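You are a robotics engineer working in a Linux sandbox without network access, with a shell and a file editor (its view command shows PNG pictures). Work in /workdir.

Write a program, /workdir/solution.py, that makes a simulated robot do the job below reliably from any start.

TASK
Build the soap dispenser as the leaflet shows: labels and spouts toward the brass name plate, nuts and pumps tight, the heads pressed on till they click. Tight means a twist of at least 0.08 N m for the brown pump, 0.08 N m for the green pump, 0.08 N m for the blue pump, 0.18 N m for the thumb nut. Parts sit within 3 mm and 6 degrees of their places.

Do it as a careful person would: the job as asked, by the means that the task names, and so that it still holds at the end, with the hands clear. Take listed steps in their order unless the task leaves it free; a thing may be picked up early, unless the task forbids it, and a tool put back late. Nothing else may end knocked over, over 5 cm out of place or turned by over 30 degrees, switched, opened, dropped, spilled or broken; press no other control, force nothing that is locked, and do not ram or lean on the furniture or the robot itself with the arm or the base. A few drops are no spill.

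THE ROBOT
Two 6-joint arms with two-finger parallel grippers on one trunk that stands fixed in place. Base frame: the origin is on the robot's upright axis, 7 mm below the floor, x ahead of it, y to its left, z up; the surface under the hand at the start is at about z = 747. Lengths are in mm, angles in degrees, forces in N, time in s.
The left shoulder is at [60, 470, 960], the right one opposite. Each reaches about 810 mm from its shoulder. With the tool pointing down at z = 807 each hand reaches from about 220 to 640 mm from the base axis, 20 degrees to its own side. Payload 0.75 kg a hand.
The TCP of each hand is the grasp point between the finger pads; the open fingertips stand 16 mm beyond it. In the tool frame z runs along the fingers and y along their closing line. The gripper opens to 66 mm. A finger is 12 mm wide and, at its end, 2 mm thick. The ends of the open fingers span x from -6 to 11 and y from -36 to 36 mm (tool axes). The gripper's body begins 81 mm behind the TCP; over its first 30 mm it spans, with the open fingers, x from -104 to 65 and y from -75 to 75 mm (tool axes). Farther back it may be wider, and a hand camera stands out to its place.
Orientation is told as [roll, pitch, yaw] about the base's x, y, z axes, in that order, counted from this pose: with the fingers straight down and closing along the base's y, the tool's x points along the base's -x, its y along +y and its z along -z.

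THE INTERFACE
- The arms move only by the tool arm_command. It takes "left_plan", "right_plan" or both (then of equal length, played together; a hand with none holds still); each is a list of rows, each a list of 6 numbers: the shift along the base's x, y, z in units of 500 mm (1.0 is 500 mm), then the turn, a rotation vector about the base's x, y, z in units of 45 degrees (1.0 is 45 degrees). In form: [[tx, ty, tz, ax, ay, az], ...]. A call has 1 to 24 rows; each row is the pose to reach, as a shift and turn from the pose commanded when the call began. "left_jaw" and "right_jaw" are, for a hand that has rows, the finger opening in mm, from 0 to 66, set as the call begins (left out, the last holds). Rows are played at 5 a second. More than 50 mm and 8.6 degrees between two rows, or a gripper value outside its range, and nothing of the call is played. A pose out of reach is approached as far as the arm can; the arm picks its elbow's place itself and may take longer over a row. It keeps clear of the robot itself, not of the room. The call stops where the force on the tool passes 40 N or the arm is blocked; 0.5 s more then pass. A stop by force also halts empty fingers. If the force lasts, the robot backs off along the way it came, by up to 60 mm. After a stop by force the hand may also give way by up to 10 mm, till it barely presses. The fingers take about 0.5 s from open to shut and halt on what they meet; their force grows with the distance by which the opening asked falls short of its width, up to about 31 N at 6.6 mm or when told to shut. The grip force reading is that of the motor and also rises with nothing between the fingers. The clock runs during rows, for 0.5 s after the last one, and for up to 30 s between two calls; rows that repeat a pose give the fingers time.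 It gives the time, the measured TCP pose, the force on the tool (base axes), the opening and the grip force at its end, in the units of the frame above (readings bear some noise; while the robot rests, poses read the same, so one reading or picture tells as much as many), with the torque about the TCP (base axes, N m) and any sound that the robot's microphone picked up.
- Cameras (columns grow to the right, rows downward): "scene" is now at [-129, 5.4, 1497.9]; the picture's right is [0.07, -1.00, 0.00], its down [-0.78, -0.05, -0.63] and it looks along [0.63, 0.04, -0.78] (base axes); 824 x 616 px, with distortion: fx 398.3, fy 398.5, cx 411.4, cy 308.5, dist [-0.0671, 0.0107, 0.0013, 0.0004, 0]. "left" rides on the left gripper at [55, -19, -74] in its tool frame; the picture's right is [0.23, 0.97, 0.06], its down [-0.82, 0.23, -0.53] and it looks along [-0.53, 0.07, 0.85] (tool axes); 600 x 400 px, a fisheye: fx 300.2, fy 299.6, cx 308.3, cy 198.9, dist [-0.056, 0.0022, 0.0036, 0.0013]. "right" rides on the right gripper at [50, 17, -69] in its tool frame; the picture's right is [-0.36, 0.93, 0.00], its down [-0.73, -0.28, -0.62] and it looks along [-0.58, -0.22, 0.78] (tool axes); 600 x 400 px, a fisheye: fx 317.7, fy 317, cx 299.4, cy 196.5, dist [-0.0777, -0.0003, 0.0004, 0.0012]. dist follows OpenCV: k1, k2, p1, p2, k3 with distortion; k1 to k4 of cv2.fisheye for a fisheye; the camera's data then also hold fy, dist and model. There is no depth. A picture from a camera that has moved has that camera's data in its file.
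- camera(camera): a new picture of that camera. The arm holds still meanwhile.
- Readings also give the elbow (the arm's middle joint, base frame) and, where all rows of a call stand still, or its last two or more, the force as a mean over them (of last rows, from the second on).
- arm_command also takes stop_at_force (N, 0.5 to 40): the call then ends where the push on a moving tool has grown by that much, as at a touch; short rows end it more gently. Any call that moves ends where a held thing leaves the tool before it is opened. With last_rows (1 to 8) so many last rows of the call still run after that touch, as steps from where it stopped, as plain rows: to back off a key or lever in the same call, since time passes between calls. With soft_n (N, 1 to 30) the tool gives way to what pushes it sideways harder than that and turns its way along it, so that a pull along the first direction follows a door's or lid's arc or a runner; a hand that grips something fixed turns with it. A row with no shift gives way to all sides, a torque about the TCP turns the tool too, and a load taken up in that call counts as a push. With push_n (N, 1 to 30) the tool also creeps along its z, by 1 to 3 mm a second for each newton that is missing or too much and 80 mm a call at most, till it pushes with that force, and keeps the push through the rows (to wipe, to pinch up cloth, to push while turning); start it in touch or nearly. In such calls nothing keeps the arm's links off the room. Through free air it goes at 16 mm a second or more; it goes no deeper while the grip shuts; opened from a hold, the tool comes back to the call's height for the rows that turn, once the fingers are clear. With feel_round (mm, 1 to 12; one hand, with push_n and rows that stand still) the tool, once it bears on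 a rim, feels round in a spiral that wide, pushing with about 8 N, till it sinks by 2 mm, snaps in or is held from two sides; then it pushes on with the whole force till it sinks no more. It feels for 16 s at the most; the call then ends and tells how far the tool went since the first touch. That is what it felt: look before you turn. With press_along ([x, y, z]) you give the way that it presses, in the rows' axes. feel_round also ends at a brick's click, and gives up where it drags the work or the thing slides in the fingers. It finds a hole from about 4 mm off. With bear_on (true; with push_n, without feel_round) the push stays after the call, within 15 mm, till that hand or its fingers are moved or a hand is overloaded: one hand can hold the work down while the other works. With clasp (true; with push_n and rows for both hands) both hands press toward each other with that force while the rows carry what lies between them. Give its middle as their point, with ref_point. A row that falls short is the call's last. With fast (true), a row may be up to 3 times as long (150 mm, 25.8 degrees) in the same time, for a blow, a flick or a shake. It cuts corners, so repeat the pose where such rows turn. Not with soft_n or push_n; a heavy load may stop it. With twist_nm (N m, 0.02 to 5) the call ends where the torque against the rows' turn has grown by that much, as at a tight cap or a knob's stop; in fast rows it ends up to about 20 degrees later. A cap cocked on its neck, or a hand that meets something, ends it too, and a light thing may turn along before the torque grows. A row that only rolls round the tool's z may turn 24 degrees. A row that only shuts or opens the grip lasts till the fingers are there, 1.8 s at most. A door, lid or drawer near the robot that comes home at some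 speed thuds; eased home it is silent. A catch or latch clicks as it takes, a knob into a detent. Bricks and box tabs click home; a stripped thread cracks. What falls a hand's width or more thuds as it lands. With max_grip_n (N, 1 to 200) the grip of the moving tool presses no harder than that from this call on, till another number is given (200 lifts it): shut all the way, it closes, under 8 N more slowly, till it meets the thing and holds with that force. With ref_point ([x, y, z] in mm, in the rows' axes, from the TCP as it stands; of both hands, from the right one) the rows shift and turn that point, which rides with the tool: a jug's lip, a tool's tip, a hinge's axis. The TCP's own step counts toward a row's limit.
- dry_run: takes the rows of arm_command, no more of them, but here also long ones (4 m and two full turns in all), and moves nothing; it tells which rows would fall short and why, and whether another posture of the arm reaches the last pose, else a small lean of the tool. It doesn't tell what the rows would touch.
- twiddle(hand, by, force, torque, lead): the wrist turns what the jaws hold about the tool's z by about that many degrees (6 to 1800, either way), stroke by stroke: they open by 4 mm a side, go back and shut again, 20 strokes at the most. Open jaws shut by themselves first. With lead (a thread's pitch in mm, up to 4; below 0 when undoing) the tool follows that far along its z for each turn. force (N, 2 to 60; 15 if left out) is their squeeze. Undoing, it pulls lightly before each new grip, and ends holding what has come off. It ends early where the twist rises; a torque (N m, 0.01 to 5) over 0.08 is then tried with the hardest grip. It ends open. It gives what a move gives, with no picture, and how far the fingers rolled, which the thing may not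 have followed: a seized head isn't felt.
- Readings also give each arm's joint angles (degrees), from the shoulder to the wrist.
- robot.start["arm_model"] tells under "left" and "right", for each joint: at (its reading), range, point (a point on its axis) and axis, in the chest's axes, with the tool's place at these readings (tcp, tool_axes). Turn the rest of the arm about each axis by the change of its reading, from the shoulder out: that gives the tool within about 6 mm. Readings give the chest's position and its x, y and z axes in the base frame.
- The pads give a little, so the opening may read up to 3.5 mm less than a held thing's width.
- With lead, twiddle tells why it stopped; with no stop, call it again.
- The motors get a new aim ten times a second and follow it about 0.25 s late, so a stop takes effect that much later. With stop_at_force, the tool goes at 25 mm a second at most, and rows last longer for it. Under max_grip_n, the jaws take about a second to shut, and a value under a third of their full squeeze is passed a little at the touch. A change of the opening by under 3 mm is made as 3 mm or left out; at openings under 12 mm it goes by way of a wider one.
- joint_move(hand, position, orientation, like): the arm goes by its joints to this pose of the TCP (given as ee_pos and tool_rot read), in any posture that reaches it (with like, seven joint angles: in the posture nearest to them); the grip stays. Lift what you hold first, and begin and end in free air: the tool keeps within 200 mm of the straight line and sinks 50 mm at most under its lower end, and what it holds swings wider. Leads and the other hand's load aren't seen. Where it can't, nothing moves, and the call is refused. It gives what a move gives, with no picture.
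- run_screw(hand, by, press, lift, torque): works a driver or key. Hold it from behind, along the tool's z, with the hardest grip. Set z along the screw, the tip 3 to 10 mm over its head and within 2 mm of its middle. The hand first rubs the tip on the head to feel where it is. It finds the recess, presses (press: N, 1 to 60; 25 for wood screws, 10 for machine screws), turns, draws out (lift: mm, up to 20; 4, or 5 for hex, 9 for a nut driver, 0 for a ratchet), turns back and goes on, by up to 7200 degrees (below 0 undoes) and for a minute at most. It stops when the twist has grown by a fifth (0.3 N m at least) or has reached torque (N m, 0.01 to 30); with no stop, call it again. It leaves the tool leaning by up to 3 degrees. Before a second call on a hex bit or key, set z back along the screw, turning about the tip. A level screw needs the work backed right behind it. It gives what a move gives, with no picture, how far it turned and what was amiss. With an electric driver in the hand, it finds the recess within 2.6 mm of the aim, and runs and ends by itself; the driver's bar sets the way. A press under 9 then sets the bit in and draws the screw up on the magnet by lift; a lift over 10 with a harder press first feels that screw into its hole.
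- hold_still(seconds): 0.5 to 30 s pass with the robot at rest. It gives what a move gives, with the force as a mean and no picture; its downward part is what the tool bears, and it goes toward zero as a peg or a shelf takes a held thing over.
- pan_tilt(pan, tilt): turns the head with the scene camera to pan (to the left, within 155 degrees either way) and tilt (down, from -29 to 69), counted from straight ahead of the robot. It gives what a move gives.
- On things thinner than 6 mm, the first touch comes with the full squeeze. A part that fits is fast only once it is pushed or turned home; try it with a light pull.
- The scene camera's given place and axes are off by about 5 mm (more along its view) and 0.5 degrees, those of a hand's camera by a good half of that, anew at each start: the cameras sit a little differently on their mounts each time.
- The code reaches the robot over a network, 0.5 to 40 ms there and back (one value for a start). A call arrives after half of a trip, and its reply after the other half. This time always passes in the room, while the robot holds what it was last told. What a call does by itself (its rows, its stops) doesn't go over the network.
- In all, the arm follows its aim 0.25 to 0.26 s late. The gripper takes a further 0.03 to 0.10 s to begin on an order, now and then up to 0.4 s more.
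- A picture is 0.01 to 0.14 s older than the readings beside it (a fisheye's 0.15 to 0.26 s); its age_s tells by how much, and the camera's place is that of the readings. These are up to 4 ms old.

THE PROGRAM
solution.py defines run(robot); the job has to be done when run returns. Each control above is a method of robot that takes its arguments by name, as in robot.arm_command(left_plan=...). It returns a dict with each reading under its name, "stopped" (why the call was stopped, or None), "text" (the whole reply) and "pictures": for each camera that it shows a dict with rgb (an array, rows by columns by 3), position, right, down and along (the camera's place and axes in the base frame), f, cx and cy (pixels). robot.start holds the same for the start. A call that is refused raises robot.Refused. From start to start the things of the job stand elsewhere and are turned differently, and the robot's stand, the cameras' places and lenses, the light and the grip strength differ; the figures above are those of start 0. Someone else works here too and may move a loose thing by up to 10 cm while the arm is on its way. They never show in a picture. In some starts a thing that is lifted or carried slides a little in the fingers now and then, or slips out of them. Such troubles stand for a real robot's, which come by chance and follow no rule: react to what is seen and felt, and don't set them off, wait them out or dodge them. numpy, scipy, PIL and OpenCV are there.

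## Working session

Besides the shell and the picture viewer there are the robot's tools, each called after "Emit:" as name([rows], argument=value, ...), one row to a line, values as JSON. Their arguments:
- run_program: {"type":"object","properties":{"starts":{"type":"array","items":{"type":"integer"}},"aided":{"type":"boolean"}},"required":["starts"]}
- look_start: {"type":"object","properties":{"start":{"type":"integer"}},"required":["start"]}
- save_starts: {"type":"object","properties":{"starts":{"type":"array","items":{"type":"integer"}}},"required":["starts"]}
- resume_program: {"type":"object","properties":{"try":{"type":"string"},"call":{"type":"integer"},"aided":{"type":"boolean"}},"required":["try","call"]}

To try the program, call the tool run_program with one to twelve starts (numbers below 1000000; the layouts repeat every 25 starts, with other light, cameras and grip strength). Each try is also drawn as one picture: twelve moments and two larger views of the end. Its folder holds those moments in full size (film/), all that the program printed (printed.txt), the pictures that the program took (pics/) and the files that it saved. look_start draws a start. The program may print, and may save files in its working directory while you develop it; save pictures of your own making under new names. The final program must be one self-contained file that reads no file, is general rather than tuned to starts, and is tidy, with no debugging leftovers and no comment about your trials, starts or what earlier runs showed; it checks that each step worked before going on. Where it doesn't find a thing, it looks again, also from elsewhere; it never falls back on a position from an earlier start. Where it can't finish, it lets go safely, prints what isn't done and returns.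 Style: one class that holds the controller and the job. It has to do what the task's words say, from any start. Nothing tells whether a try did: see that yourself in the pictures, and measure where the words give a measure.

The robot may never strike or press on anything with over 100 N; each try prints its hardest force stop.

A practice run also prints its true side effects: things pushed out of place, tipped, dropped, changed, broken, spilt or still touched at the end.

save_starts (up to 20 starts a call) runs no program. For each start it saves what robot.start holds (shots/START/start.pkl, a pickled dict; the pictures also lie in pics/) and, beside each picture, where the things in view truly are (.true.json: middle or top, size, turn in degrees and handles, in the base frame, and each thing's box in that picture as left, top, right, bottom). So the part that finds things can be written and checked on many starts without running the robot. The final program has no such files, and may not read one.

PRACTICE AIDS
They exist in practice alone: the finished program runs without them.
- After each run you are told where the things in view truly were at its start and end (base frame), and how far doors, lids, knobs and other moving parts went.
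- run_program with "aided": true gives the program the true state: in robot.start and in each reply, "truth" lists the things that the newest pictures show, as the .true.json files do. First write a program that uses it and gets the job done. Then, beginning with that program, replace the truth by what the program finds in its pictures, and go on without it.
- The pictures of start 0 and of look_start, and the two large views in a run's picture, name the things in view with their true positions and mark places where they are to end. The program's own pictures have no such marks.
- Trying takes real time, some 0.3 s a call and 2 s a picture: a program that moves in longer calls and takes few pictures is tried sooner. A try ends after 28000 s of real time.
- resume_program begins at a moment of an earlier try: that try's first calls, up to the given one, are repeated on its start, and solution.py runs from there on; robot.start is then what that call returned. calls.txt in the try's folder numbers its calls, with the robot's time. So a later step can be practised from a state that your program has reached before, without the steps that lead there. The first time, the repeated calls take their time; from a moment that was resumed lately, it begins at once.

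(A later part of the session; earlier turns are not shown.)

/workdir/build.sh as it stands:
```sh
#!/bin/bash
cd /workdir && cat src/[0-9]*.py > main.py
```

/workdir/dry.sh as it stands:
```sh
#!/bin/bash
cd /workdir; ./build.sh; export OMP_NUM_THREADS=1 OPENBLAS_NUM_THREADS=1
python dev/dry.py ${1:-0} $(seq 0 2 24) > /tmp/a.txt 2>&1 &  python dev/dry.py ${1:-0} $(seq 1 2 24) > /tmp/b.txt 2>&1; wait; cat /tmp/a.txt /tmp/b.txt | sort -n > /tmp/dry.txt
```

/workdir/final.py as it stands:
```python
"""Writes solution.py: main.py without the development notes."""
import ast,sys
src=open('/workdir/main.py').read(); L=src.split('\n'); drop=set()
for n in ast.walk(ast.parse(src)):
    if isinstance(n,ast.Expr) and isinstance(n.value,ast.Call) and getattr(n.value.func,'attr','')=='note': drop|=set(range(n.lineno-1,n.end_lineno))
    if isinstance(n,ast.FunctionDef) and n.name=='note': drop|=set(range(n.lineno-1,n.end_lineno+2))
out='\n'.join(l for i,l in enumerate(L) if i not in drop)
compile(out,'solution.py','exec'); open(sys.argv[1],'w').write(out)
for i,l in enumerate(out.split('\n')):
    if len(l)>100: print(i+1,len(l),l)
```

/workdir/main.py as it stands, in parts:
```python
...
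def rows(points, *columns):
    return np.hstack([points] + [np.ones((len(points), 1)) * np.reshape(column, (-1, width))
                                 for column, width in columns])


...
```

```bash
cd /workdir && cat rt; ./lg 060_start218 285 400 | grep "BEGIN\|move\|gripped\|line\|sunk\|truly\|pulled\|slid\|jump" | sed -E 's/^\[[0-9]+\] truly/   T/' | paste -sd' ' | sed -E 's/ (\[[0-9]+\] )/\n\1/g' | cut -c1-170; for r in 055 057 058 060; do ./rt $r; done 2>&1 | cut -c1-150
```

```text
#!/bin/bash
# rt runs.. : retries at the gates by kind
for r in "$@"; do for d in runs/${r}_*; do awk -v r=$(basename $d) '/BEGIN/{k=$4; b[k]++} /pulled/{n[k]++} END{for(k in b) print k, b[k], n[k]+0, r}' $d/dev.txt; done; done | awk '{b[$1]+=$2; n[$1]+=$3; if($3) l[$1]=l[$1]" "substr($4,2,2)"_"substr($4,10)":"$3} END{for(k in b) print k, b[k], n[k], l[k]}'
[297] move blue bottle right 2.6 [ 383.36 -148.58 750.82] 46 18.0 [ 0. 0. 70.]
[306] gripped blue bottle 46.7 [ 0.93 -0.61 -0.97 0.04 0.41 -0.13]
[310] jump blue bottle [42.74 -0.45 2.25 2.4 1.36 -0.39 2.56]
[315] line [ 2.4 21.32] [ 0.07 2.4 44.82 0.51 -0.27 0.18]    T [ 0.48 -0.67 44.12 2. -2.44]
[317] line [ 0.52 11.38] [ 0.51 0.09 34.88 0.25 -0.19 -0.11]    T [ 2.44 -1.15 34.11 1. -2.47]
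[319] line [1.35 5.21] [-1.27 -0.44 28.71 -0.24 0.16 -0.23]    T [ 2.23 -2.12 27.1 1. -2.49]
[321] line [0.5 0.83] [-0.5 0.01 24.33 -0.03 0.1 0.19]    T [ 2.24 -2.11 23.09 1. -2.49]
[323] sunk [ 1.16 -7.42] [ 0.19 1.14 16.08 0.11 -0.01 0.28] [1.2, 3.0, 3.1]    T [ 1.52 -0.91 15.08 1. -2.51]    T [ 0.57 -0.56 1.08 0. -1.42]
[327] BEGIN lock bar t 592.7
[327] move lock bar left 3.0 [369.44 -88.07 854.5 ] 40 27.1 [ 0. 0. 70.]
[335] gripped lock bar 38.4 [ 1.18 0.68 -0.77 0.21 0.16 -0.15]
[346] line [ 2.27 20.8 ] [-0.71 -2.09 46.6 0.64 0.12 -0.12]    T [ 0.54 -1.41 47.5 0. -0.36]
[348] line [ 1.62 10.45] [ 1.08 1.06 36.58 0.29 0.28 -0.11]    T [-1.91 1.24 37.5 1. -0.37]
[350] line [ 1.93 -0.32] [ 1.61 0.99 25.58 0.53 0.18 -0.03]    T [-0.92 1.03 26.5 0. -0.37]
[352] line [ 0.53 -2.93] [-0.3 0.43 22.77 0.62 0.58 -0.01]    T [-1.38 -0.92 23.5 0. -0.37]
[354] sunk [ 0.53 -8.78] [-0.02 0.47 17.44 0.21 0.25 0.16] [5.4, -8.6, -2.1]    T [-1.37 -0.91 18.5 1. 0.63]
[355] line [0.64 3.48] [-0.01 0.47 17.43 0.22 0.25 0.16]    T [-1.37 -0.91 18.5 1. 0.63]
[357] sunk [ 2.15 -0.94] [ 1.1 -1.65 12.9 -0.33 -0.01 0.19] [-0.8, 2.6, 10.4]    T [ 1.04 0.58 13.5 1. 0.63]
[358] pulled [-0.89 1.19 0.37 0.48 0.45 0.17] [0.1, -0.8, -6.8]
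[360] line [ 1.03 -0.8 ] [ 0.28 -0.37 13.17 0.16 0.43 0.38]    T [-0.16 -0.16 13.5 1. 0.63]
[362] line [ 0.34 -0.18] [ 0.23 -0.19 13.54 0.33 0.29 -0.03]    T [-0.16 -0.16 14.5 1. -0.37]
[364] sunk [ 1.99 -2.8 ] [ 1.09 -1.51 10.68 -0.46 -0.25 0.15] [-0.6, 1.5, 8.7]    T [ 1.04 0.58 11.5 1. -0.35]
[365] pulled [-0.88 0.78 3.37 0.41 0.33 0.11] [1.3, -1.1, -6.0]
[367] line [ 1.95 -0.76] [ 0.3 -0.5 13.71 0. 0.07 0.27]    T [-0.16 -0.17 14.5 1. 0.65]
[369] line [1.83 1.39] [ 0.4 -1.77 15.35 -0.23 -0.18 -0.03]    T [ 0.81 -0.4 16.5 1. -0.34]
[371] line [ 0.84 -1.47] [-1.42 -0.01 12.6 0.19 0.14 -0.02]    T [-0.62 -2.11 13.5 0. -0.34]
[373] sunk [ 1.93 -0.5 ] [ 0.01 -1.89 12.78 -0.55 -0.27 0.08] [0.4, 0.2, 10.9]    T [ 1.55 -1.6 13.5 1. -0.33]
[374] pulled [-2.28 1.77 1.26 0.8 0.74 0.38] [7.1, -10.3, -4.2]
[376] line [4.17 0.15] [-2.15 -0.1 13.94 0.25 0.47 0.4 ]    T [-0.63 -2.11 14.5 1. 0.65]
[378] line [2.38 0.33] [-1.05 0.16 13.82 0.52 -0.01 0.07]    T [-1.37 -0.91 14.5 1. -0.35]
[380] line [2.3 0.34] [-1.04 0.17 13.82 0.54 -0.09 0.03]    T [-1.37 -0.91 14.5 1. -0.34]
[382] line [2.14 0.2 ] [-0.86 0.31 13.86 0.45 -0.13 -0.06]    T [-1.37 -0.91 14.5 1. -0.34]
[384] line [1.88 1.51] [ 0.17 0.52 15.41 0.26 0.16 -0.45]    T [-1.14 0.06 16.5 2. -0.35]
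[386] line [0.57 2.23] [ 0.99 0.73 16.35 0.14 0.22 -0.21]    T [-0.91 1.03 17.5 2. -0.35]
[388] sunk [ 2.88 -2.51] [ 2.27 0.1 11.82 -0.08 -0.04 -0.31] [-1.4, 1.8, 6.9]    T [ 0.3 1.78 12.5 1. -0.34]
[389] pulled [-0.48 0.67 3.49 0.47 0.15 0.11] [2.0, -6.3, -8.1]
[390] slid lock bar 2.3
[391] line [5.24 7.35] [ 1.94 1.27 15.55 3.12 0.33 -0.35]    T [-0.68 2.01 16.5 3. -0.35]
[393] line [ 3.83 -0.6 ] [-0.13 1.04 12.58 0.61 0.25 0.64]    T [-1.14 0.07 13.5 2. 0.65]
[395] line [1.79 0.9 ] [-0.98 0.67 14.51 0.4 0.25 -0.08]    T [-1.37 -0.91 15.5 2. -0.34]
[397] line [1.59 0.95] [-1.04 0.59 14.56 0.37 0.34 -0.02]    T [-0.4 -1.14 15.5 1. -0.34]
[399] line [1.57 1.17] [-1.1 0.48 14.79 0.37 0.34 0.06]    T [-0.4 -1.14 15.5 1. -0.35]
nut 20 1  55_182:1
pump 30 2  55_174:1 55_176:1
bottle 30 2  55_176:1 55_178:1
head 30 3  55_178:1 55_180:2
bar 10 4  55_172:1 55_173:1 55_179:1 55_182:1
bottle 30 3  57_193:1 57_196:1 57_201:1
bar 30 21  57_194:1 57_196:7 57_197:13
bottle 24 1  58_196:1
bar 48 112  58_101:8 58_129:11 58_184:12 58_194:25 58_196:13 58_197:24 58_202:11 58_203:8
nut 13 0 
pump 15 2  60_220:1 60_222:1
bottle 18 5  60_222:5
head 15 0 
bar 6 8  60_218:8
```

```bash
cd /workdir && cat > dev/t93.py <<'E'
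import re,glob,numpy as np,collections,sys
np.set_printoptions(precision=1,suppress=True,linewidth=200)
S=collections.defaultdict(list); rows=[]
num=lambda s:[np.array([float(x) for x in g.replace(',',' ').split()]) for g in re.findall(r'\[([^\]]*)\]',s)]
for f in sorted(sum([glob.glob(f'/workdir/runs/{r}_*/dev.txt') for r in sys.argv[1:]],[])):
    L=open(f).read().split('\n'); bar=False; trick=False
    for i,l in enumerate(L):
        if '] move' in l: bar='lock bar' in l; k=0
        if 'TRICK' in l and 'TRICK c' not in l: trick=True
        if bar and '] line' in l: last=(num(l),num(L[i+1]))
        if bar and '] sunk' in l:
            g=num(l)
            if len(g[1])!=2: continue
            gate=2 if g[2][2]-g[1][1]<20 else 1
            ok='pulled' not in L[i+2]
            if gate==2:
                if not trick: S[k].append(ok); rows.append((f.split('/')[-2],int(g[0][0]),k,ok,last[0][1],last[1][1],g[1],num(L[i+1])[1],g[3][2]))
                k+=1; trick=False
for k in sorted(S): print(k,len(S[k]),np.mean(S[k]).round(2))
for r in rows:
    if not r[3] or r[2]: print(*r)
E
python dev/t93.py 053 055 057 058 060 | tr -s ' ' | cut -c1-140
```

```text
0 67 0.76
1 25 0.52
2 11 0.18
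3 9 0.11
4 6 0.17
5 4 0.0
055_start173 513 0 False [0.6 3.5] [-0. -0.3 18.5 0. -0.5] [ 1.3 -1.6] [ 0.2 -1.3 8.5 2. -0.5] 3.5
055_start173 533 1 True [0.6 0.9] [-0.2 0.7 15.5 0. 0.5] [ 1.3 -7.3] [ 0.9 -0.1 7.5 0. -0.5] 6.0
057_start194 349 0 False [2.4 8.2] [-0.1 -1.5 22.5 2. 0.5] [ 0.8 -2.8] [-2.2 -0.9 10.5 2. 0.4] 2.2
057_start194 362 1 True [0.7 0.2] [-1.5 -1.5 14.5 1. 0.4] [ 1.4 -7.7] [-0.1 -1.3 7.5 1. 0.4] 7.9
057_start196 253 0 False [ 3.1 -0.3] [-3.6 -3.3 14.5 0. -0.6] [ 3.4 -0.3] [-1.4 -2.6 14.5 1. -0.6] 8.1
057_start196 272 1 False [0.2 2.6] [-6. 0.2 18.5 1. -0.4] [ 0.8 -2.2] [-6. 0.2 14.5 0. -0.4] 12.5
057_start196 281 2 False [0.4 0.9] [-3. -0.2 16.5 0. -0.4] [ 3.4 -3.2] [-0.7 1.4 12.5 0. -0.4] 6.1
057_start196 294 3 False [0.4 0.7] [-7.1 -0.6 15.5 0. -0.2] [ 1.1 -1.9] [-6.9 0.4 14.5 0. -0.3] 0.1
057_start196 303 4 False [0.2 0.7] [-3.8 0.9 17.5 0. -0.3] [ 2.6 -2.4] [-2.8 0.7 14.5 0. -0.3] 4.0
057_start196 361 0 False [1.1 4.4] [-1.9 -0.4 31.5 1. -0.6] [ 1. -2.2] [-2. -0.5 17.5 8. -0.7] 3.3
057_start196 389 1 True [0.6 0.3] [-0.8 0.4 16.5 1. -0.6] [ 1.2 -5.1] [ 0.2 0.2 11.5 1. -0.6] 4.7
057_start197 388 0 False [0.6 5. ] [ 1.4 -1. 18.5 1. 0.1] [ 1.7 -3. ] [ 1.3 0.4 10.5 0. 0.1] 11.7
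057_start197 399 1 False [0.5 1. ] [ 2. -1.7 13.5 1. 0.3] [1.3 0.2] [ 1.9 -0.2 10.5 1. 0.4] 9.8
057_start197 421 2 False [1.4 0.4] [ 2.6 -0.9 14.5 0. -0.3] [ 2.4 -1.7] [ 1.8 -0.2 13.5 4. 0.7] 9.8
057_start197 432 3 False [0.4 1.4] [ 1.9 -1.7 14.5 4. -0.3] [ 1.1 -0.6] [ 1.9 -0.3 12.5 4. -0.2] 10.0
057_start197 454 4 False [3.9 0.4] [11.8 -1. 15.5 5. 0.7] [ 1.2 -0.6] [11.7 0.4 15.5 4. -0.2] 2.3
057_start197 476 5 False [ 1.3 -0.1] [11.8 -2.4 14.5 5. 0.8] [ 2.2 -0.4] [11.8 -2.4 14.5 4. 0.7] 12.3
057_start197 522 0 False [0.8 0.7] [ 2.5 -2.3 14.5 1. 0.6] [1.2 0.5] [ 1.8 -1.6 7.5 3. -0.3] 3.3
057_start197 539 1 False [0.6 3.5] [ 3.2 -1.5 16.5 0. 0. ] [2. 1.1] [ 3.1 -0.1 14.5 1. 0.1] 13.6
057_start197 561 2 False [1.8 3.7] [10.1 0.6 18.5 1. -0.4] [ 1.6 -1.3] [11. -1.4 14.5 0. -0.4] 11.2
057_start197 570 3 False [0.9 2.7] [ 8.2 -1.7 17.5 0. 0.6] [ 1.1 -0.6] [ 8.8 -0.9 14.5 0. -0.4] 12.2
057_start197 577 4 False [0.4 3.2] [10.9 -0.1 18.5 0. 0.6] [ 2.6 -1. ] [12.1 1.5 14.5 1. 0.7] 13.5
057_start197 588 5 False [0.7 3. ] [ 6. -1.2 16.5 0. 0.5] [1.9 0.8] [ 5.9 0.2 14.5 1. 0.5] 14.5
058_start101 538 1 True [0.7 2.4] [ 0.2 -1.2 16.5 1. -0.2] [ 1.4 -10.6] [-1.1 0.6 3.5 1. -0.2] 1.8
058_start129 368 1 True [0.4 0.2] [-1. 0.1 14.5 0. 1. ] [ 1.3 -7.9] [-0.8 1.1 6.5 1. 0. ] 1.9
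058_start129 576 0 False [0.7 2.4] [-2.1 0.3 17.5 1. 1. ] [ 1.4 -1.1] [-3. 0.5 13.5 0. 1. ] 9.7
058_start129 589 1 True [0.7 3.2] [-1.9 1.3 18.5 0. -0. ] [ 0.6 -7. ] [-1.1 0.1 8.5 0. -0. ] 2.2
058_start129 729 1 True [0.4 5.1] [-1.1 0.3 18.5 1. -0.1] [ 1. -7.] [-1.1 0.3 6.5 1. -0.1] 1.6
058_start184 227 0 False [0.3 3.8] [63.6 1.5 32.2 2. 0.9] [1. 0.2] [63.5 1.4 7.2 9. -0.1] 5.4
058_start184 240 1 False [0.5 2.9] [63.6 1.3 31.2 2. 0.8] [1.6 2.9] [63.5 1.2 8.2 9. 0.8] -0.5
058_start184 376 1 True [0.4 2.2] [ 1.6 0.6 17.5 1. 0.5] [ 1.2 -6.9] [1.6 1.5 8.5 1. 0.5] 2.4
058_start184 681 1 True [0.7 1.3] [ 0.7 0.4 14.5 1. 0.6] [ 0.7 -7.8] [0.6 0.4 5.5 1. 0.6] 2.2
058_start194 359 0 False [ 0.7 -1.1] [ 0.3 0.3 13.5 4. 0.8] [ 0.7 -3. ] [ 1.1 -0.4 11.5 4. 0.8] 8.4
058_start194 368 1 False [0.8 3.8] [-0.4 -0.5 18.5 4. -0.1] [ 0.7 -2.7] [-0.4 -0.4 11.5 3. -0.1] 8.2
058_start194 377 2 False [0.5 3.3] [ 1.7 0.3 18.5 4. -0.1] [3.3 0. ] [ 3.9 -0.2 14.5 4. -0.1] 6.9
058_start194 392 3 False [ 0.6 -0.9] [-0.3 -1.9 13.5 4. -0.1] [ 2. -0.8] [-1.8 -0.5 13.5 4. -0.1] -1.5
058_start194 519 1 True [0.7 5.2] [ 0.3 -1.1 19.5 1. -0.1] [ 0.7 -8.1] [ 0.4 -1. 6.5 1. -0.1] 0.9
058_start194 654 0 False [0.5 3.1] [ 2.3 -0.1 17.5 1. -0.2] [2.5 0.2] [ 4.4 0.7 13.5 0. -0.2] 14.3
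058_start194 663 1 False [ 0.3 -0. ] [ 2.3 -0.1 15.5 0. -0.3] [ 1.7 -1.1] [ 3.1 -0.8 13.5 0. -0.3] 10.0
058_start194 674 2 False [ 0.8 -0.9] [ 2.3 1.3 13.5 0. -0.3] [ 3.2 -0.7] [ 5.2 0. 13.5 0. -0.3] 10.8
058_start194 681 3 True [0.6 4. ] [ 1.6 -0.8 19.5 0. -0.3] [ 1.6 -9.3] [ 0.3 -0.9 5.5 0. 0.7] 3.2
058_start194 849 1 False [0.2 0.6] [ 1.6 -0.8 13.5 1. 0.2] [0.3 0.2] [ 1.6 -0.8 13.5 1. 0.2] 2.4
058_start194 858 2 False [0.4 2.9] [ 2.9 0.7 16.5 1. 0.2] [3.3 0.6] [ 3.8 -2.8 13.5 0. 0.2] 4.0
058_start194 877 3 False [0.9 2.9] [ 0.8 -1.5 17.5 1. 0.2] [1.6 0.6] [ 1.6 -2.2 13.5 0. 0.2] 9.3
058_start194 941 0 False [0.8 2. ] [ 0.1 -0.8 16.5 1. -0.3] [ 1.2 -1.2] [ 0.8 -1.5 13.5 1. -0.3] 11.3
058_start194 954 1 False [0.4 0.5] [ 0.1 -0.8 14.5 1. -0.2] [2.8 0.7] [ 2.2 -1.4 13.5 1. -0.2] 8.0
058_start194 965 2 True [0.4 3.2] [ 0.8 -0.1 16.5 1. -0.2] [ 1.2 -9.6] [-1.3 0.6 2.5 2. -0.2] -1.0
058_start196 456 1 True [0.8 0.3] [-0.2 -1.6 14.5 1. 0.3] [ 0.7 -6. ] [-0.1 -0.6 9.5 1. 0.3] -3.6
058_start197 369 0 False [0.4 3.2] [-1.4 -1.2 14.5 1. -0.1] [ 2.3 -0.5] [-1.5 0.2 9.5 3. -0.1] 6.1
058_start197 378 1 False [0.8 3.1] [-1.4 -1.2 14.5 2. -0.1] [ 2.1 -2.4] [-1.5 0.2 9.5 2. -0.1] 8.7
058_start197 391 2 False [0.6 3.5] [-0.7 -0.5 14.5 1. -0.2] [ 3.2 -1.6] [-0.8 0.9 9.5 3. 0.8] 5.4
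058_start197 413 3 False [2.1 2. ] [-1.3 -1.2 13.5 2. -0.2] [ 2.3 -1.1] [-1.4 0.2 10.5 2. -0.2] 9.6
058_start197 435 4 False [2. 1.6] [-1.3 -1.2 12.5 3. -0.2] [ 3. -0.9] [-0.6 -0.5 10.5 3. -0.2] 9.1
058_start197 457 5 False [2.4 2.3] [-1.2 -2.6 13.5 3. -1.2] [1. 0.5] [-1.2 -2.6 12.5 6. -0.2] 8.0
058_start197 672 1 True [0.7 0.7] [-1.4 -1. 14.5 1. -0.6] [ 1. -4.2] [-1.4 -1. 5.5 1. -0.6] 2.9
058_start197 811 0 False [0.9 1.6] [-1.4 -0.9 27.5 1. -0.5] [1.6 9.7] [-2.9 0.4 24.5 11. -0.5] 10.2
058_start197 1070 0 False [0.6 1.5] [-2.2 -0.2 16.5 0. -0.4] [ 1.2 -0.9] [-2.9 0.4 14.5 0. -0.5] 11.6
058_start197 1079 1 False [0.7 4. ] [-5. -0.4 18.5 0. -0.6] [ 1.4 -0.2] [-4.9 -1.8 14.5 0. -0.6] 14.6
058_start197 1094 2 False [0.5 1.1] [-2.2 -0.2 15.5 0. -0.8] [ 2.1 -0.5] [-3.7 1.1 14.5 1. -0.8] 14.8
058_start197 1103 3 False [0.8 2. ] [-5.7 -1.1 16.5 0. -0.9] [ 2.1 -0.2] [-5.7 -1.1 14.5 0. -0.9] 10.6
058_start197 1112 4 True [0.6 0.8] [-2.2 -0.2 15.5 0. -0.9] [ 2.6 -6.8] [-1.5 0.5 7.5 0. -1. ] 1.1
058_start202 307 0 False [ 0.4 -0.5] [ 1.3 -0.5 13.5 1. 0.3] [ 1.7 -1.4] [0.6 0.7 9.5 2. 0.3] 5.6
058_start202 316 1 False [0.9 2.5] [ 1.3 -0.5 15.5 2. 0.3] [ 2.6 -1.4] [-0.1 2. 9.5 2. 0.3] 2.0
058_start202 335 2 True [ 0.8 -3.6] [-0.8 -0.9 11.5 0. 0.3] [ 1.3 -4.3] [-0.6 0. 10.5 0. 0.3] 4.0
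058_start203 285 1 True [0.8 3.4] [-0.7 0.5 17.5 1. 0.1] [ 1.6 -7. ] [1.5 1.1 7.5 1. 0.1] 1.4
060_start218 357 0 False [0.6 3.5] [-1.4 -0.9 18.5 1. 0.6] [ 2.1 -0.9] [ 1. 0.6 13.5 1. 0.6] 10.4
060_start218 364 1 False [ 0.3 -0.2] [-0.2 -0.2 14.5 1. -0.4] [ 2. -2.8] [ 1. 0.6 11.5 1. -0.3] 8.7
060_start218 373 2 False [ 0.8 -1.5] [-0.6 -2.1 13.5 0. -0.3] [ 1.9 -0.5] [ 1.6 -1.6 13.5 1. -0.3] 10.9
060_start218 388 3 False [0.6 2.2] [-0.9 1. 17.5 2. -0.3] [ 2.9 -2.5] [ 0.3 1.8 12.5 1. -0.3] 6.9
060_start218 410 4 False [1.6 1.2] [-0.6 -2.1 15.5 2. -0.3] [1.9 0. ] [ 1.8 -0.6 13.5 1. -0.3] 7.8
060_start218 419 5 False [0.5 4.5] [-0.7 2. 19.5 1. -0.3] [4.4 1.1] [ 1.5 2.5 14.5 0. -0.3] 5.4
```

```bash
cd /workdir && ls && grep -n "def mount" -A95 src/80_job.py | head -170
```

```text
__pycache__
bs
build.sh
cams.py
crop.py
dev
drop.sh
dry.sh
ds
e
ex
final.py
keep
lg
lq
main.py
mk.sh
mont.py
pics
pt
rt
runs
shots
show.sh
sm
solution.py
src
start0
syn.sh
tab.py
v
217:    def mount(self, thing):
218-        """Puts a part on its seat. Further tries vary the aim where the camera is least sure."""
219-        arm = self.fetch(thing)
220-        away = unit(gap(self.pose(thing), self.tool(arm) @ arm.camera.pose)[:3] * (1, 1, 0))
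221-        for gate in thing.fitting.gates:
222-            for distance in (0, 0, 1.2, -1.2, 2.4, -2.4):
223-                offset = distance * (away + self.random.normal(0, 0.3) * np.cross(Z, away))
224-                self.line_up(arm, gate, offset)
225-                if self.sink(arm, gate, offset) or not self.draw_back(arm, gate):
226-                    break
227-            else:
228-                raise RuntimeError(f"the {thing.name} won't go in")
229-        if thing.kind in ("bottle", "pump"):
230-            self.lower(arm, thing.fitting.rest)
231-        self.leave(arm)
232-        if thing is self.bar:
233-            self.examine(thing)
234-
235-    def leave(self, arm, doubt=1):
236-        """Lets go of a part in its place. The bar may stay cocked, with one end on a post."""
237-        thing = arm.load
238-        rest = invert(self.base.pose) @ self.target(thing, thing.fitting.rest * (not thing.fast))
239-        sigma = (1, 1, 4, 1, 2, 2) if thing is self.bar else (1, 1, 1, 0.2, 0.2, 5)
240-        self.jolt(1)
241-        self.release(arm, rest, doubt * np.array(sigma), self.base)
242-
243-    # Fastening a part
244-
245-    def over(self, arm, thing, level):
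246-        """The tool pose, at its present roll, with the pads on a part's axis at this level."""
247-        axis = self.target(thing) @ shift(Z * (level + 11))
248-        axis[:2, 3] = carry(self.pose(thing), 8 * Z)[:2]
249-        return axis @ turn(Z, heading((invert(axis) @ self.tool(arm))[:3, 1]) - 90) @ DOWN
250-
251-    def come_over(self, thing, jaw):
252-        """Brings the handier arm upright over a mounted part."""
253-        tool = self.target(thing, 75) @ DOWN
254-        postures = [np.r_[self.solve(arm, tool)[:5], 0] for arm in self.arms]
255-        choice = np.argmin(strain(np.array(postures)) + [arm.parked / 2 for arm in self.arms])
256-        arm, joints = self.arms[choice], postures[choice]
257-        arm.grip, joints[5] = thing.grips[0], arm.joints[5]
258-        self.travel(arm, joints, jaw)
259-        self.confirm(arm, thing, self.pose(thing))
260-        return arm
261-
262-    def twist(self, arm):
263-        return -np.dot(self.reading[f"{arm.name}_wrist_torque"], self.read_tool(arm.name)[:3, 2])
264-
265-    def torque_up(self, arm, torque):
266-        """Turns on in small steps, well past the torque or till the part begins to roll out of
267-        the fingers, and tells the highest twist."""
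268-        twists, opening = [0], max(self.opening(arm), arm.grip.width - 2.5)
269-        while (len(twists) < 22 and arm.joints[5] < 172 and self.opening(arm) > opening - 1
270-               and np.mean(twists[-2:]) < torque + 0.11):
271-            self.roll(arm, arm.joints[5] + arm.lag[5] + 1.5, 2)
272-            twists.append(self.twist(arm))
273-        self.note("twists", (1000 * np.array(twists)).astype(int), arm.joints[5])
274-        self.jolt(2)
275-        return np.convolve(twists, (0.5, 0.5)).max()
276-
277-    def tighten(self, thing):
278-        """Screws a nut or pump down stroke by stroke, till it is tight.
279-
280-        Once it is snug, it is taken nearer the middle of the pads, off the wrist's axis.
281-        """
282-        fitting, arm = thing.fitting, self.come_over(thing, thing.grips[0].jaw)
283-        height, twist = np.clip(self.miss(thing)[2], 0, fitting.rest), 0
284-        self.settle(arm, self.over(arm, thing, height + 28), 2)
285-        for _ in range(int(1.5 * fitting.rest / fitting.pitch) + 3):
286-            self.roll(arm, -STROKE)
287-            self.confirm(arm, thing, self.pose(thing))
288-            height = np.clip(self.miss(thing)[2], 0, fitting.rest)
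289-            aside = shift(-2.5 * X * (twist > 0.12))
290-            self.settle(arm, self.over(arm, thing, height + 8.5) @ aside, 1, 4)
291-            self.shut(arm, thing)
292-            self.push(arm, arm.joints, 4)
293-            start = arm.joints[5]
294-            stopped = twist > 0.12 or self.roll(arm, STROKE, 14, fitting.pitch, twist_nm=0.1)
295-            self.note("stroke", height, arm.joints[5], stopped, self.miss(thing), self.opening(arm))
296-            sunk = min(height, fitting.pitch * (arm.joints[5] - start) / 360)
297-            thing.pose = shift(-Z * sunk) @ thing.pose
298-            self.loosen(thing, (0.3, 0.3, 0.6 * fitting.pitch, 0, 0, 0))
299-            self.jolt(0.5)
300-            twist = self.torque_up(arm, fitting.torque) if stopped else 0
301-            thing.fast = twist > fitting.torque + 0.07
302-            if thing.fast:
303-                return self.let_go(arm)
304-            self.jaw(arm, arm.grip.jaw)
305-        raise RuntimeError(f"the {thing.name} doesn't come tight")
306-
307-    def press_home(self, thing):
308-        """Presses a stiff head on with the shut fingertips."""
309-        arm = self.come_over(thing, 30)
310-        for level in (55, 45):
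311-            self.settle(arm, self.over(arm, thing, level) @ shift(-3.6 * X), 1, 5)
312-            self.look(arm)
```

```bash
cd /workdir && sed -n 100,216p src/80_job.py; sed -n 312,460p src/80_job.py; cat dev/t93.py
```

```text
            level = seat[2, 3] - thing.support.seat[2, 3]
            seat[:2, 3] = carry(thing.support.pose, Z * level)[:2]
        return self.base.pose @ shift(Z * height) @ seat

    def miss(self, thing, tip=ROOM):
        return gap(self.pose(thing) @ tip, self.target(thing) @ tip)

    def lead(self, thing, gate, offset=0):
        """How far a part's worst point is beside a gate, and how high above it."""
        misses = np.array([self.miss(thing, tip)[:3] - offset for tip in gate.tips])
        return length(misses[:, :2]).max(), misses[:, 2].max() - gate.entry

    def fetch(self, thing):
        """Brings a part over its seat, by way of other spots if no single grip can do that."""
        for relays in range(5):
            if not self.read_mark(self.base):
                raise LookupError("the name plate can't be made out")
            sure = self.read_mark(thing)
            self.site = self.base.pose
            move = sure and self.plan_mount(thing)
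            if move:
                arm = move.arm
                thing.seat = shift(-Z * thing.fitting.fall) @ invert(self.site) @ move.goal
                self.pick(thing, move)
                self.check_hold(arm)
                above = self.holding(arm, self.target(thing, thing.fitting.rise))
                self.travel(arm, self.solve(arm, above))
                self.confirm(arm, self.base, self.site)
                return arm
            if relays:
                self.make_room(thing)
            self.set_aside(thing)
        raise RuntimeError(f"no grip brings the {thing.name} to its place")

    def check_hold(self, arm):
        thing = arm.load
        stray = gap(invert(thing.pose) @ shift(11 * Z), arm.grip.pose @ shift(11 * Z))
        if length(stray * (1, 1, 0.6, 0.5, 0.5, 0.2)) > thing.fitting.slip or not thing.trust:
            self.note("stray", stray)
            raise RuntimeError(f"the {thing.name} has slid in the fingers")

    def line_up(self, arm, gate, offset):
        """Brings the load down to a gate in shrinking steps, looking after each one."""
        def goal(height):
            return self.holding(arm, shift(offset) @ self.target(thing, gate.entry + height))
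        thing = arm.load
        if self.miss(thing)[2] > gate.entry + 20:
            self.settle(arm, goal(20), 3, 10)
        for _ in range(9):
            self.look(arm)
            self.check_hold(arm)
            sideways, height = self.lead(thing, gate, offset)
            self.note("line", np.r_[sideways, height], self.miss(thing, gate.tips.mean(0)))
            if height < -3 or (height < 5.5 and sideways < gate.tolerance):
                return
            if height < 4:
                self.trim(arm, goal(height), thing.pose @ gate.tips.mean(0))
            else:
                self.glide(arm, goal(max(0.55 * height, 2.5)), 3)

    def lower(self, arm, height, offset=0 * Z):
        goal = self.holding(arm, shift(offset) @ self.target(arm.load, height))
        return self.play(arm, self.line(arm, goal, 2))

    def sink(self, arm, gate, offset):
        """Lowers the load into a gate, and tells whether it went in.

        A head takes a light push. A nut hardly sinks, which shows best against the bar, and
        its thread may seize it with a jerk.
        """
        thing = arm.load
        stopped = self.lower(arm, gate.entry - gate.depth, offset)
        if thing.kind == "head":
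            self.press(arm, thing, (12, 15))
        if thing.fast or (thing.kind == "nut" and stopped):
            return True
        self.look(arm)
        sideways, height = self.lead(thing, gate)
        self.note("sunk", np.r_[sideways, height], self.miss(thing), self.reading[f"{arm.name}_force"])
        if thing.kind == "nut" and sideways < 1.6:
            bar_top = self.pose(self.bar) @ shift(6 * Z)
            return (invert(bar_top) @ self.pose(thing))[2, 3] < gate.entry - 0.3
        return (height < -gate.depth / 2 and sideways < 3 + 2 * gate.tolerance
                and length(self.miss(thing)[3:5]) < 9)

    def press(self, arm, thing, forces):
        """Pushes a head down ever harder till it clicks. Tells whether it gave way instead."""
        joints, start = arm.joints, self.tool(arm)
        for force in forces:
            self.push(arm, joints, force)
            self.note("push", force, self.reading[f"{arm.name}_force"], self.tool(arm)[:3, 3])
            gone = length(gap(self.tool(arm), start)[:3]) > 11
            if thing.fast or gone:
                break
        self.push(arm, arm.joints, 0)
        return gone and not thing.fast

    def draw_back(self, arm, gate):
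        """Lifts the load out of a gate, and tells whether it came. A caught nut doesn't.

        A bar that hangs by one end would wedge and draw a bottle out, so it is let down again.
        """
        before, nut = self.tool(arm), arm.load.kind == "nut"
        lift = 11 if nut else 8 + max(gate.entry - self.miss(arm.load)[2], 0)
        self.play(arm, self.line(arm, shift(lift * Z) @ before, 3))
        self.note("pulled", gap(self.tool(arm), before), self.reading[f"{arm.name}_force"])
        if arm.load is self.bar:
            self.look(arm)
            if slant(self.pose(self.bar)[:3, 2]) > 12:
                self.play(arm, self.line(arm, before, 3))
                self.leave(arm, 3)
                raise RuntimeError("the lock bar hangs on a post")
        caught = nut and length(gap(self.tool(arm), before)[:3] * (0.7, 0.7, 1)) < 3.5
        if caught:
            self.push(arm, arm.joints, 0)
        return not caught

            self.look(arm)
        self.jaw(arm, 6)
        self.play(arm, self.line(arm, self.over(arm, thing, 30) @ shift(-3.6 * X), 2))
        if self.press(arm, thing, range(12, 41, 4)):
            self.lose(thing)
        self.loosen(thing, (0.5, 0.5, 8, 1, 1, 2))
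        self.jolt(2)
        self.retreat(arm)
        self.let_go(arm)
        if not thing.fast:
            raise RuntimeError(f"the {thing.name} didn't click")

    def straighten(self, thing):
        """Turns a head on its stem till the spout points toward the name plate."""
        arm = self.come_over(thing, thing.grips[0].jaw)
        askew = heading((invert(self.pose(thing)) @ self.tool(arm))[:3, 1])
        self.roll(arm, (arm.joints[5] + askew + 90) % 180 - 90)
        for level in (45, 30):
            self.settle(arm, self.over(arm, thing, level), 2)
            self.confirm(arm, thing, self.pose(thing))
        self.settle(arm, self.over(arm, thing, 9), 1, 4)
        self.shut(arm, thing)
        start = arm.joints[5]
        self.roll(arm, np.clip(start + self.miss(thing)[5], -STROKE, STROKE), 5)
        thing.pose = thing.pose @ turn(Z, start - arm.joints[5])
        self.loosen(thing, self.freedom(thing))
        self.let_go(arm)

    def present(self, thing):
        """Whether a mounted part is still there. The more looks fail, the better one must fit."""
        fits, needed = [thing.fit], GOOD_FIT - 0.1 * thing.fast
        while not (there := np.maximum(fits, needed - 0.05).mean() > needed) and len(fits) < 7:
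            self.examine(thing)
            fits.append(thing.fit)
        thing.trust = max(thing.trust, *fits) * there
        return there

    def seated(self, thing):
        distance, angle = departure(thing, self.pose(thing), self.target(thing, 1))
        self.note("seated", thing, self.miss(thing), int(100 * thing.fit), int(100 * thing.trust))
        return distance < 3 + thing.fast and angle < 6

    def check_bottles(self):
        """Puts back any bottle that a mishap with the bar has drawn out."""
        for bottle in self.bottles:
            bottle.done = bottle.done and self.present(bottle)
            if not bottle.done:
                if self.bar.mounted:
                    self.set_aside(self.bar)
                self.install(bottle)

    def install(self, thing):
        if thing is self.bar and self.mishaps:
            self.check_bottles()
        self.current = thing
        self.note("begin", thing)
        self.find(self.base)
        if self.stretch(self.base.pose) > 599:
            self.place_base()
        if thing.mounted and not self.present(thing):
            self.lose(thing)
        in_place = self.engaged if thing.fitting.rest else self.seated
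        if not thing.mounted or not (thing.fast or in_place(thing)):
            self.mount(thing)
        if thing.fitting.pitch and not thing.fast:
            self.tighten(thing)
        elif thing.kind == "head" and not thing.fast:
            self.press_home(thing)
        for _ in range(3):
            if thing.kind == "head" and self.present(thing) and abs(self.miss(thing)[5]) > 2.5:
                self.straighten(thing)
        thing.done = self.present(thing) and self.seated(thing)
        if not thing.done:
            self.loosen(thing, 2 * self.freedom(thing))
            self.examine(thing)
            thing.done = self.present(thing) and self.seated(thing)
        if not thing.done and not (thing.fast and thing.trust):
            raise RuntimeError(f"the {thing.name} doesn't sit in its place")

    # The job

    def lose(self, thing):
        """Takes a thing to have fallen, and to lie somewhere below where it was."""
        place = shift(self.pose(thing)[:3, 3] * (1, 1, 0))
        self.assume(thing, self.table.pose @ place @ thing.rests[0], (30, 30, 1, 1, 1, 15),
                    under=self.table)
        thing.trust, thing.upset, thing.fast = 0, 1, False
        thing.votes[:] = 0

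    def engaged(self, thing):
        """Whether a part is down on its seat, where a thread or a neck may have caught it."""
        miss, play = self.miss(thing), 26 if thing is self.bar else 4
        return thing.fitting and length(miss[:2]) < 5 and miss[2] < thing.fitting.rest + play

    def recover(self):
        """Gets the hands free and clear after a mishap."""
        for arm in self.arms:
            if arm.grip and (arm.load or not arm.parked):
                thing = arm.load
                self.push(arm, arm.joints, 0)
                self.jolt(3)
                if thing and self.empty(arm) and length(self.miss(thing)[:2]) > 12:
                    self.lose(thing)
                    arm.load = None
                elif thing and (self.empty(arm) or self.engaged(thing)):
                    self.leave(arm, 3)
                if arm.load:
                    arm.sighted = None
                    self.loosen(thing, 2 * self.freedom(thing))
                else:
                    self.jaw(arm, arm.grip.jaw)
                self.retreat(arm)
                self.look(arm)
                if arm.load:
                    self.put_down(arm.load)

    def attempt(self, step, *arguments):
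        """Does a step, starting it afresh after a mishap, and tells whether it worked."""
        searches = 0
        for mishaps in range(9):
            self.mishaps = mishaps
            try:
                if mishaps or any(arm.load for arm in self.arms):
                    self.recover()
                step(*arguments)
                return True
            except (RuntimeError, LookupError, ValueError, self.robot.Refused) as trouble:
                print(f"Trouble: {trouble}")
                self.note("trouble")
                searches += isinstance(trouble, LookupError)
            if searches > 1:
                break
        return False

    def assemble(self):
        """Follows the leaflet's steps. A part that fails gets a second turn within its step."""
        for parts in (self.bottles, [self.bar], self.nuts, self.pumps, self.heads):
            for part in parts * 2:
                if not part.done and not self.attempt(self.install, part):
                    self.attempt(self.recover)
            if not all(part.done or part.fast for part in parts):
                return

    def build(self):
        if self.attempt(self.survey):
            if self.attempt(self.place_base):
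                self.assemble()
            for step in (self.recover, self.overview, self.restore_stand):
                self.attempt(step)
import re,glob,numpy as np,collections,sys
np.set_printoptions(precision=1,suppress=True,linewidth=200)
S=collections.defaultdict(list); rows=[]
num=lambda s:[np.array([float(x) for x in g.replace(',',' ').split()]) for g in re.findall(r'\[([^\]]*)\]',s)]
for f in sorted(sum([glob.glob(f'/workdir/runs/{r}_*/dev.txt') for r in sys.argv[1:]],[])):
    L=open(f).read().split('\n'); bar=False; trick=False
    for i,l in enumerate(L):
        if '] move' in l: bar='lock bar' in l; k=0
        if 'TRICK' in l and 'TRICK c' not in l: trick=True
        if bar and '] line' in l: last=(num(l),num(L[i+1]))
        if bar and '] sunk' in l:
            g=num(l)
            if len(g[1])!=2: continue
            gate=2 if g[2][2]-g[1][1]<20 else 1
            ok='pulled' not in L[i+2]
            if gate==2:
                if not trick: S[k].append(ok); rows.append((f.split('/')[-2],int(g[0][0]),k,ok,last[0][1],last[1][1],g[1],num(L[i+1])[1],g[3][2]))
                k+=1; trick=False
for k in sorted(S): print(k,len(S[k]),np.mean(S[k]).round(2))
for r in rows:
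    if not r[3] or r[2]: print(*r)
```

```bash
cd /workdir && export OMP_NUM_THREADS=1 && ./e <<'E'
sub('src/80_job.py','for distance in (0, 0, 1.2, -1.2, 2.4, -2.4):','for distance in (0, 0, 1.2, -1.2, 0, 2.4, -2.4, 0):')
E
./build.sh; python final.py solution.py; cp solution.py keep/solution_061.py; rm -rf keep/src_061; cp -r src keep/src_061; diff keep/solution_059.py solution.py; wc -l solution.py; python -m pyflakes solution.py 2>&1 | head; python -c "import solution"; timeout 570 ./dry.sh; tail -30 /tmp/dry.txt | cut -c1-150
```

```text
895c895,896
<                pump=[(0, 0, 9, 36), (0, 0, -45, 17), (0, 0, -88, 17)])
---
>                pump=[(0, 0, 9, 36), (0, 0, -45, 17), (0, 0, -88, 17),
>                      *[(x, y, 9, 20) for x, y, _ in 13 * circle(8)]])
952a954
> FINGER_FIT = 0.78  # higher, since dark edges of the room can pass for a finger
1190c1192
<             self.follow(view, arm.fingers)
---
>             self.follow(view, arm.fingers, FINGER_FIT)
1210c1212
<     def follow(self, view, thing):
---
>     def follow(self, view, thing, needed=GOOD_FIT):
1239c1241
<         if sighting.fit > GOOD_FIT:
---
>         if sighting.fit > needed:
2128c2130,2131
<         A head takes a light push. A nut hardly sinks, but its thread may seize it with a jerk.
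---
>         A head takes a light push. A nut hardly sinks, which shows best against the bar, and
>         its thread may seize it with a jerk.
2139c2142,2143
<             return height < 2
---
>             bar_top = self.pose(self.bar) @ shift(6 * Z)
>             return (invert(bar_top) @ self.pose(thing))[2, 3] < gate.entry - 0.3
2178c2182
<             for distance in (0, 0, 1.2, -1.2, 2.4, -2.4):
---
>             for distance in (0, 0, 1.2, -1.2, 0, 2.4, -2.4, 0):
2381a2386
>         searches = 0
2390a2396,2398
>                 searches += isinstance(trouble, LookupError)
>             if searches > 1:
>                 break
2422 solution.py
python3.13: No module named pyflakes
0 OK cpu 11 moves 17 rows 3538 site0[0 0]0.4 st:r2.9 2N:r3.5 st:r0.9 rB:l1.0 gB:l0.8 bB:l1.1 bar:l1.4 1N:r1.8 2N:l3.0 rP:r3.7 gP:r3.6 bP:r5.1 bP:r3.3 
1 OK cpu 20 moves 19 rows 3336 site0[-120  -45]3.4 1N:r2.0 st:r7.9 gP:r5.9 st:r2.2 base:l1.2 site0[-45 -15]1.6 base:l1.0 site-116[0 0]0.1 rB:l0.6 gB:l
2 OK cpu 17 moves 20 rows 4030 site-116[-15  90]2.8 st:r6.2 bP:r7.4 st:r2.7 base:l1.4 site-116[0 0]0.8 rB:l4.0 rB:l0.7 gB:l0.9 bB:l0.9 bar:l1.8 1N:r1.
3 OK cpu 20 moves 19 rows 3350 site-116[ 30 165]2.9 base:l0.7 site116[-45  30]1.8 base:l1.1 site0[0 0]0.2 rB:l1.1 gB:l0.6 bB:l0.8 bar:l1.8 1N:l0.8 2N:
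4 OK cpu 12 moves 17 rows 3382 site-116[-15 -30]2.4 st:r5.1 rP:r6.0 bH:r4.8 st:r1.1 base:r0.8 site-116[0 0]0.3 rB:l1.0 gB:l0.9 bB:l0.8 bar:l1.4 1N:r1.
5 OK cpu 17 moves 19 rows 3719 site0[-75  30]2.7 1N:r2.3 st:r4.6 rP:r3.9 st:r1.2 base:r1.3 site116[0 0]0.7 rB:l0.8 gB:l0.9 bB:l1.8 bB:l0.9 bar:l1.4 1N
6 OK cpu 23 moves 21 rows 3764 site116[-60  90]2.4 rP:r12.1 st:r3.7 bP:r5.8 st:r0.9 base:r0.9 site116[-30  30]1.8 base:r1.0 site116[0 0]0.1 rB:l1.0 gB
7 OK cpu 21 moves 18 rows 3089 site0[-150    0]6.3 2N:r4.0 gP:r6.8 base:r1.4 site0[-60   0]3.5 base:r1.1 site-116[0 0]0.8 rB:r0.8 gB:l2.8 gB:l3.0 bB:l
8 OK cpu 25 moves 20 rows 3756 site0[-60 195]4.3 rB:l1.8 base:r1.5 site0[-30 120]2.5 base:l1.4 site-116[-30  45]1.8 base:l1.1 site116[0 0]0.1 rB:l0.8 
9 OK cpu 19 moves 18 rows 3332 site116[ -60 -120]3.5 rP:l4.6 base:l0.8 site-116[-30  30]1.8 2N:l3.0 base:l0.9 site116[0 0]0.1 rB:l0.8 gB:l0.8 bB:l0.8 
10 OK cpu 15 moves 16 rows 3218 site0[-75  45]2.2 base:l1.2 site-116[0 0]0.2 rB:l0.8 gB:l0.9 bB:l0.9 bar:l6.6 1N:r3.0 2N:r3.7 2N:l3.7 rP:l4.9 rP:l3.4 
11 OK cpu 20 moves 17 rows 3136 site-116[0 0]5.4 rB:r1.4 gB:l3.3 gB:r1.0 bB:l4.1 bB:r1.8 bar:l7.5 bar:r2.9 1N:r0.7 2N:r1.8 gP:r4.6 rP:r4.5 rP:r3.6 gP:
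12 OK cpu 23 moves 24 rows 4118 site0[-90  90]4.6 gB:l1.9 st:r4.5 rP:r4.9 rH:r11.4 bH:l2.2 st:r1.0 base:l2.3 site0[-30  60]2.0 base:l1.2 site-116[0 0]
13 OK cpu 17 moves 18 rows 3565 site116[-120   30]2.8 st:r8.2 rP:r6.2 st:r5.1 base:l1.8 site116[-45  15]2.0 base:l0.9 site116[0 0]0.1 rB:l0.8 gB:l0.8 
14 OK cpu 16 moves 20 rows 3608 site116[-90  45]2.9 st:r3.5 rP:r6.4 gB:l2.8 gP:l8.1 bP:r5.2 st:r0.9 base:l1.5 site-116[0 0]1.1 rB:l1.0 gB:l0.8 bB:l1.0
15 OK cpu 80 moves 26 rows 4148 site0[-165   30]3.6 base:r1.9 site0[-45  45]2.2 base:r1.3 site-116[0 0]0.2 1N:l2.9 rB:l0.7 gB:l1.9 gB:l0.7 bB:l1.2 bar
16 OK cpu 18 moves 21 rows 3954 site-116[-75  30]2.7 rP:r7.1 st:r5.5 gP:r4.7 st:r0.8 base:l1.4 site-116[0 0]0.8 rB:l4.6 rB:l0.9 gB:l1.9 bB:l3.1 bB:l0.
17 OK cpu 19 moves 17 rows 3302 site-116[-60 -15]3.9 rP:l6.9 rH:l2.2 base:l0.8 site-116[0 0]0.5 rB:l1.4 gB:l2.1 bB:l3.1 bB:r3.1 bar:l3.0 1N:r1.2 2N:r2
18 OK cpu 23 moves 19 rows 3342 site-116[-75 -90]4.8 st:r3.6 bP:r4.4 st:r1.0 base:l1.0 site-116[-15 -45]3.9 base:l0.8 site116[0 0]2.4 rB:r1.0 gB:l3.7 
19 OK cpu 19 moves 20 rows 3568 site116[-150  -60]3.8 rP:r7.4 st:r3.5 gP:r4.6 st:r0.9 base:r1.8 site0[-30 -30]2.8 base:r1.1 site-116[0 0]0.2 rB:l1.0 g
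20 OK cpu 13 moves 13 rows 2855 site116[-75  45]2.7 base:l1.3 site-116[0 0]0.2 rB:l0.8 gB:l0.9 bB:l0.9 bar:l2.2 1N:r2.0 2N:l2.4 rP:l3.8 gP:r3.5 bP:l3.
21 OK cpu 24 moves 20 rows 3592 site0[-150  -30]2.8 base:l1.5 site0[-75 -15]2.0 base:l1.1 site-116[0 0]0.2 rB:l1.1 gB:l0.9 bB:l1.5 bar:l1.4 1N:r1.0 2N
22 OK cpu 27 moves 23 rows 4066 site-116[-210    0]7.0 st:r5.1 rP:r8.5 gP:r7.5 rH:l3.3 st:r2.7 base:l3.8 site-116[-120 -165]4.0 base:l1.6 site-116[ -7
23 OK cpu 26 moves 24 rows 4000 site116[ 15 285]7.1 rB:l2.6 bB:l3.2 base:r2.1 site-116[ 45 195]4.0 base:l1.0 site116[ 15 120]3.2 base:l1.1 site-116[0 
24 OK cpu 19 moves 16 rows 3004 site-116[ -30 -150]4.9 rH:r2.3 base:r1.8 site-116[-15 -60]3.0 base:r1.0 site-116[0 0]1.2 rB:l3.6 rB:r1.3 gB:l4.6 bB:l1
```

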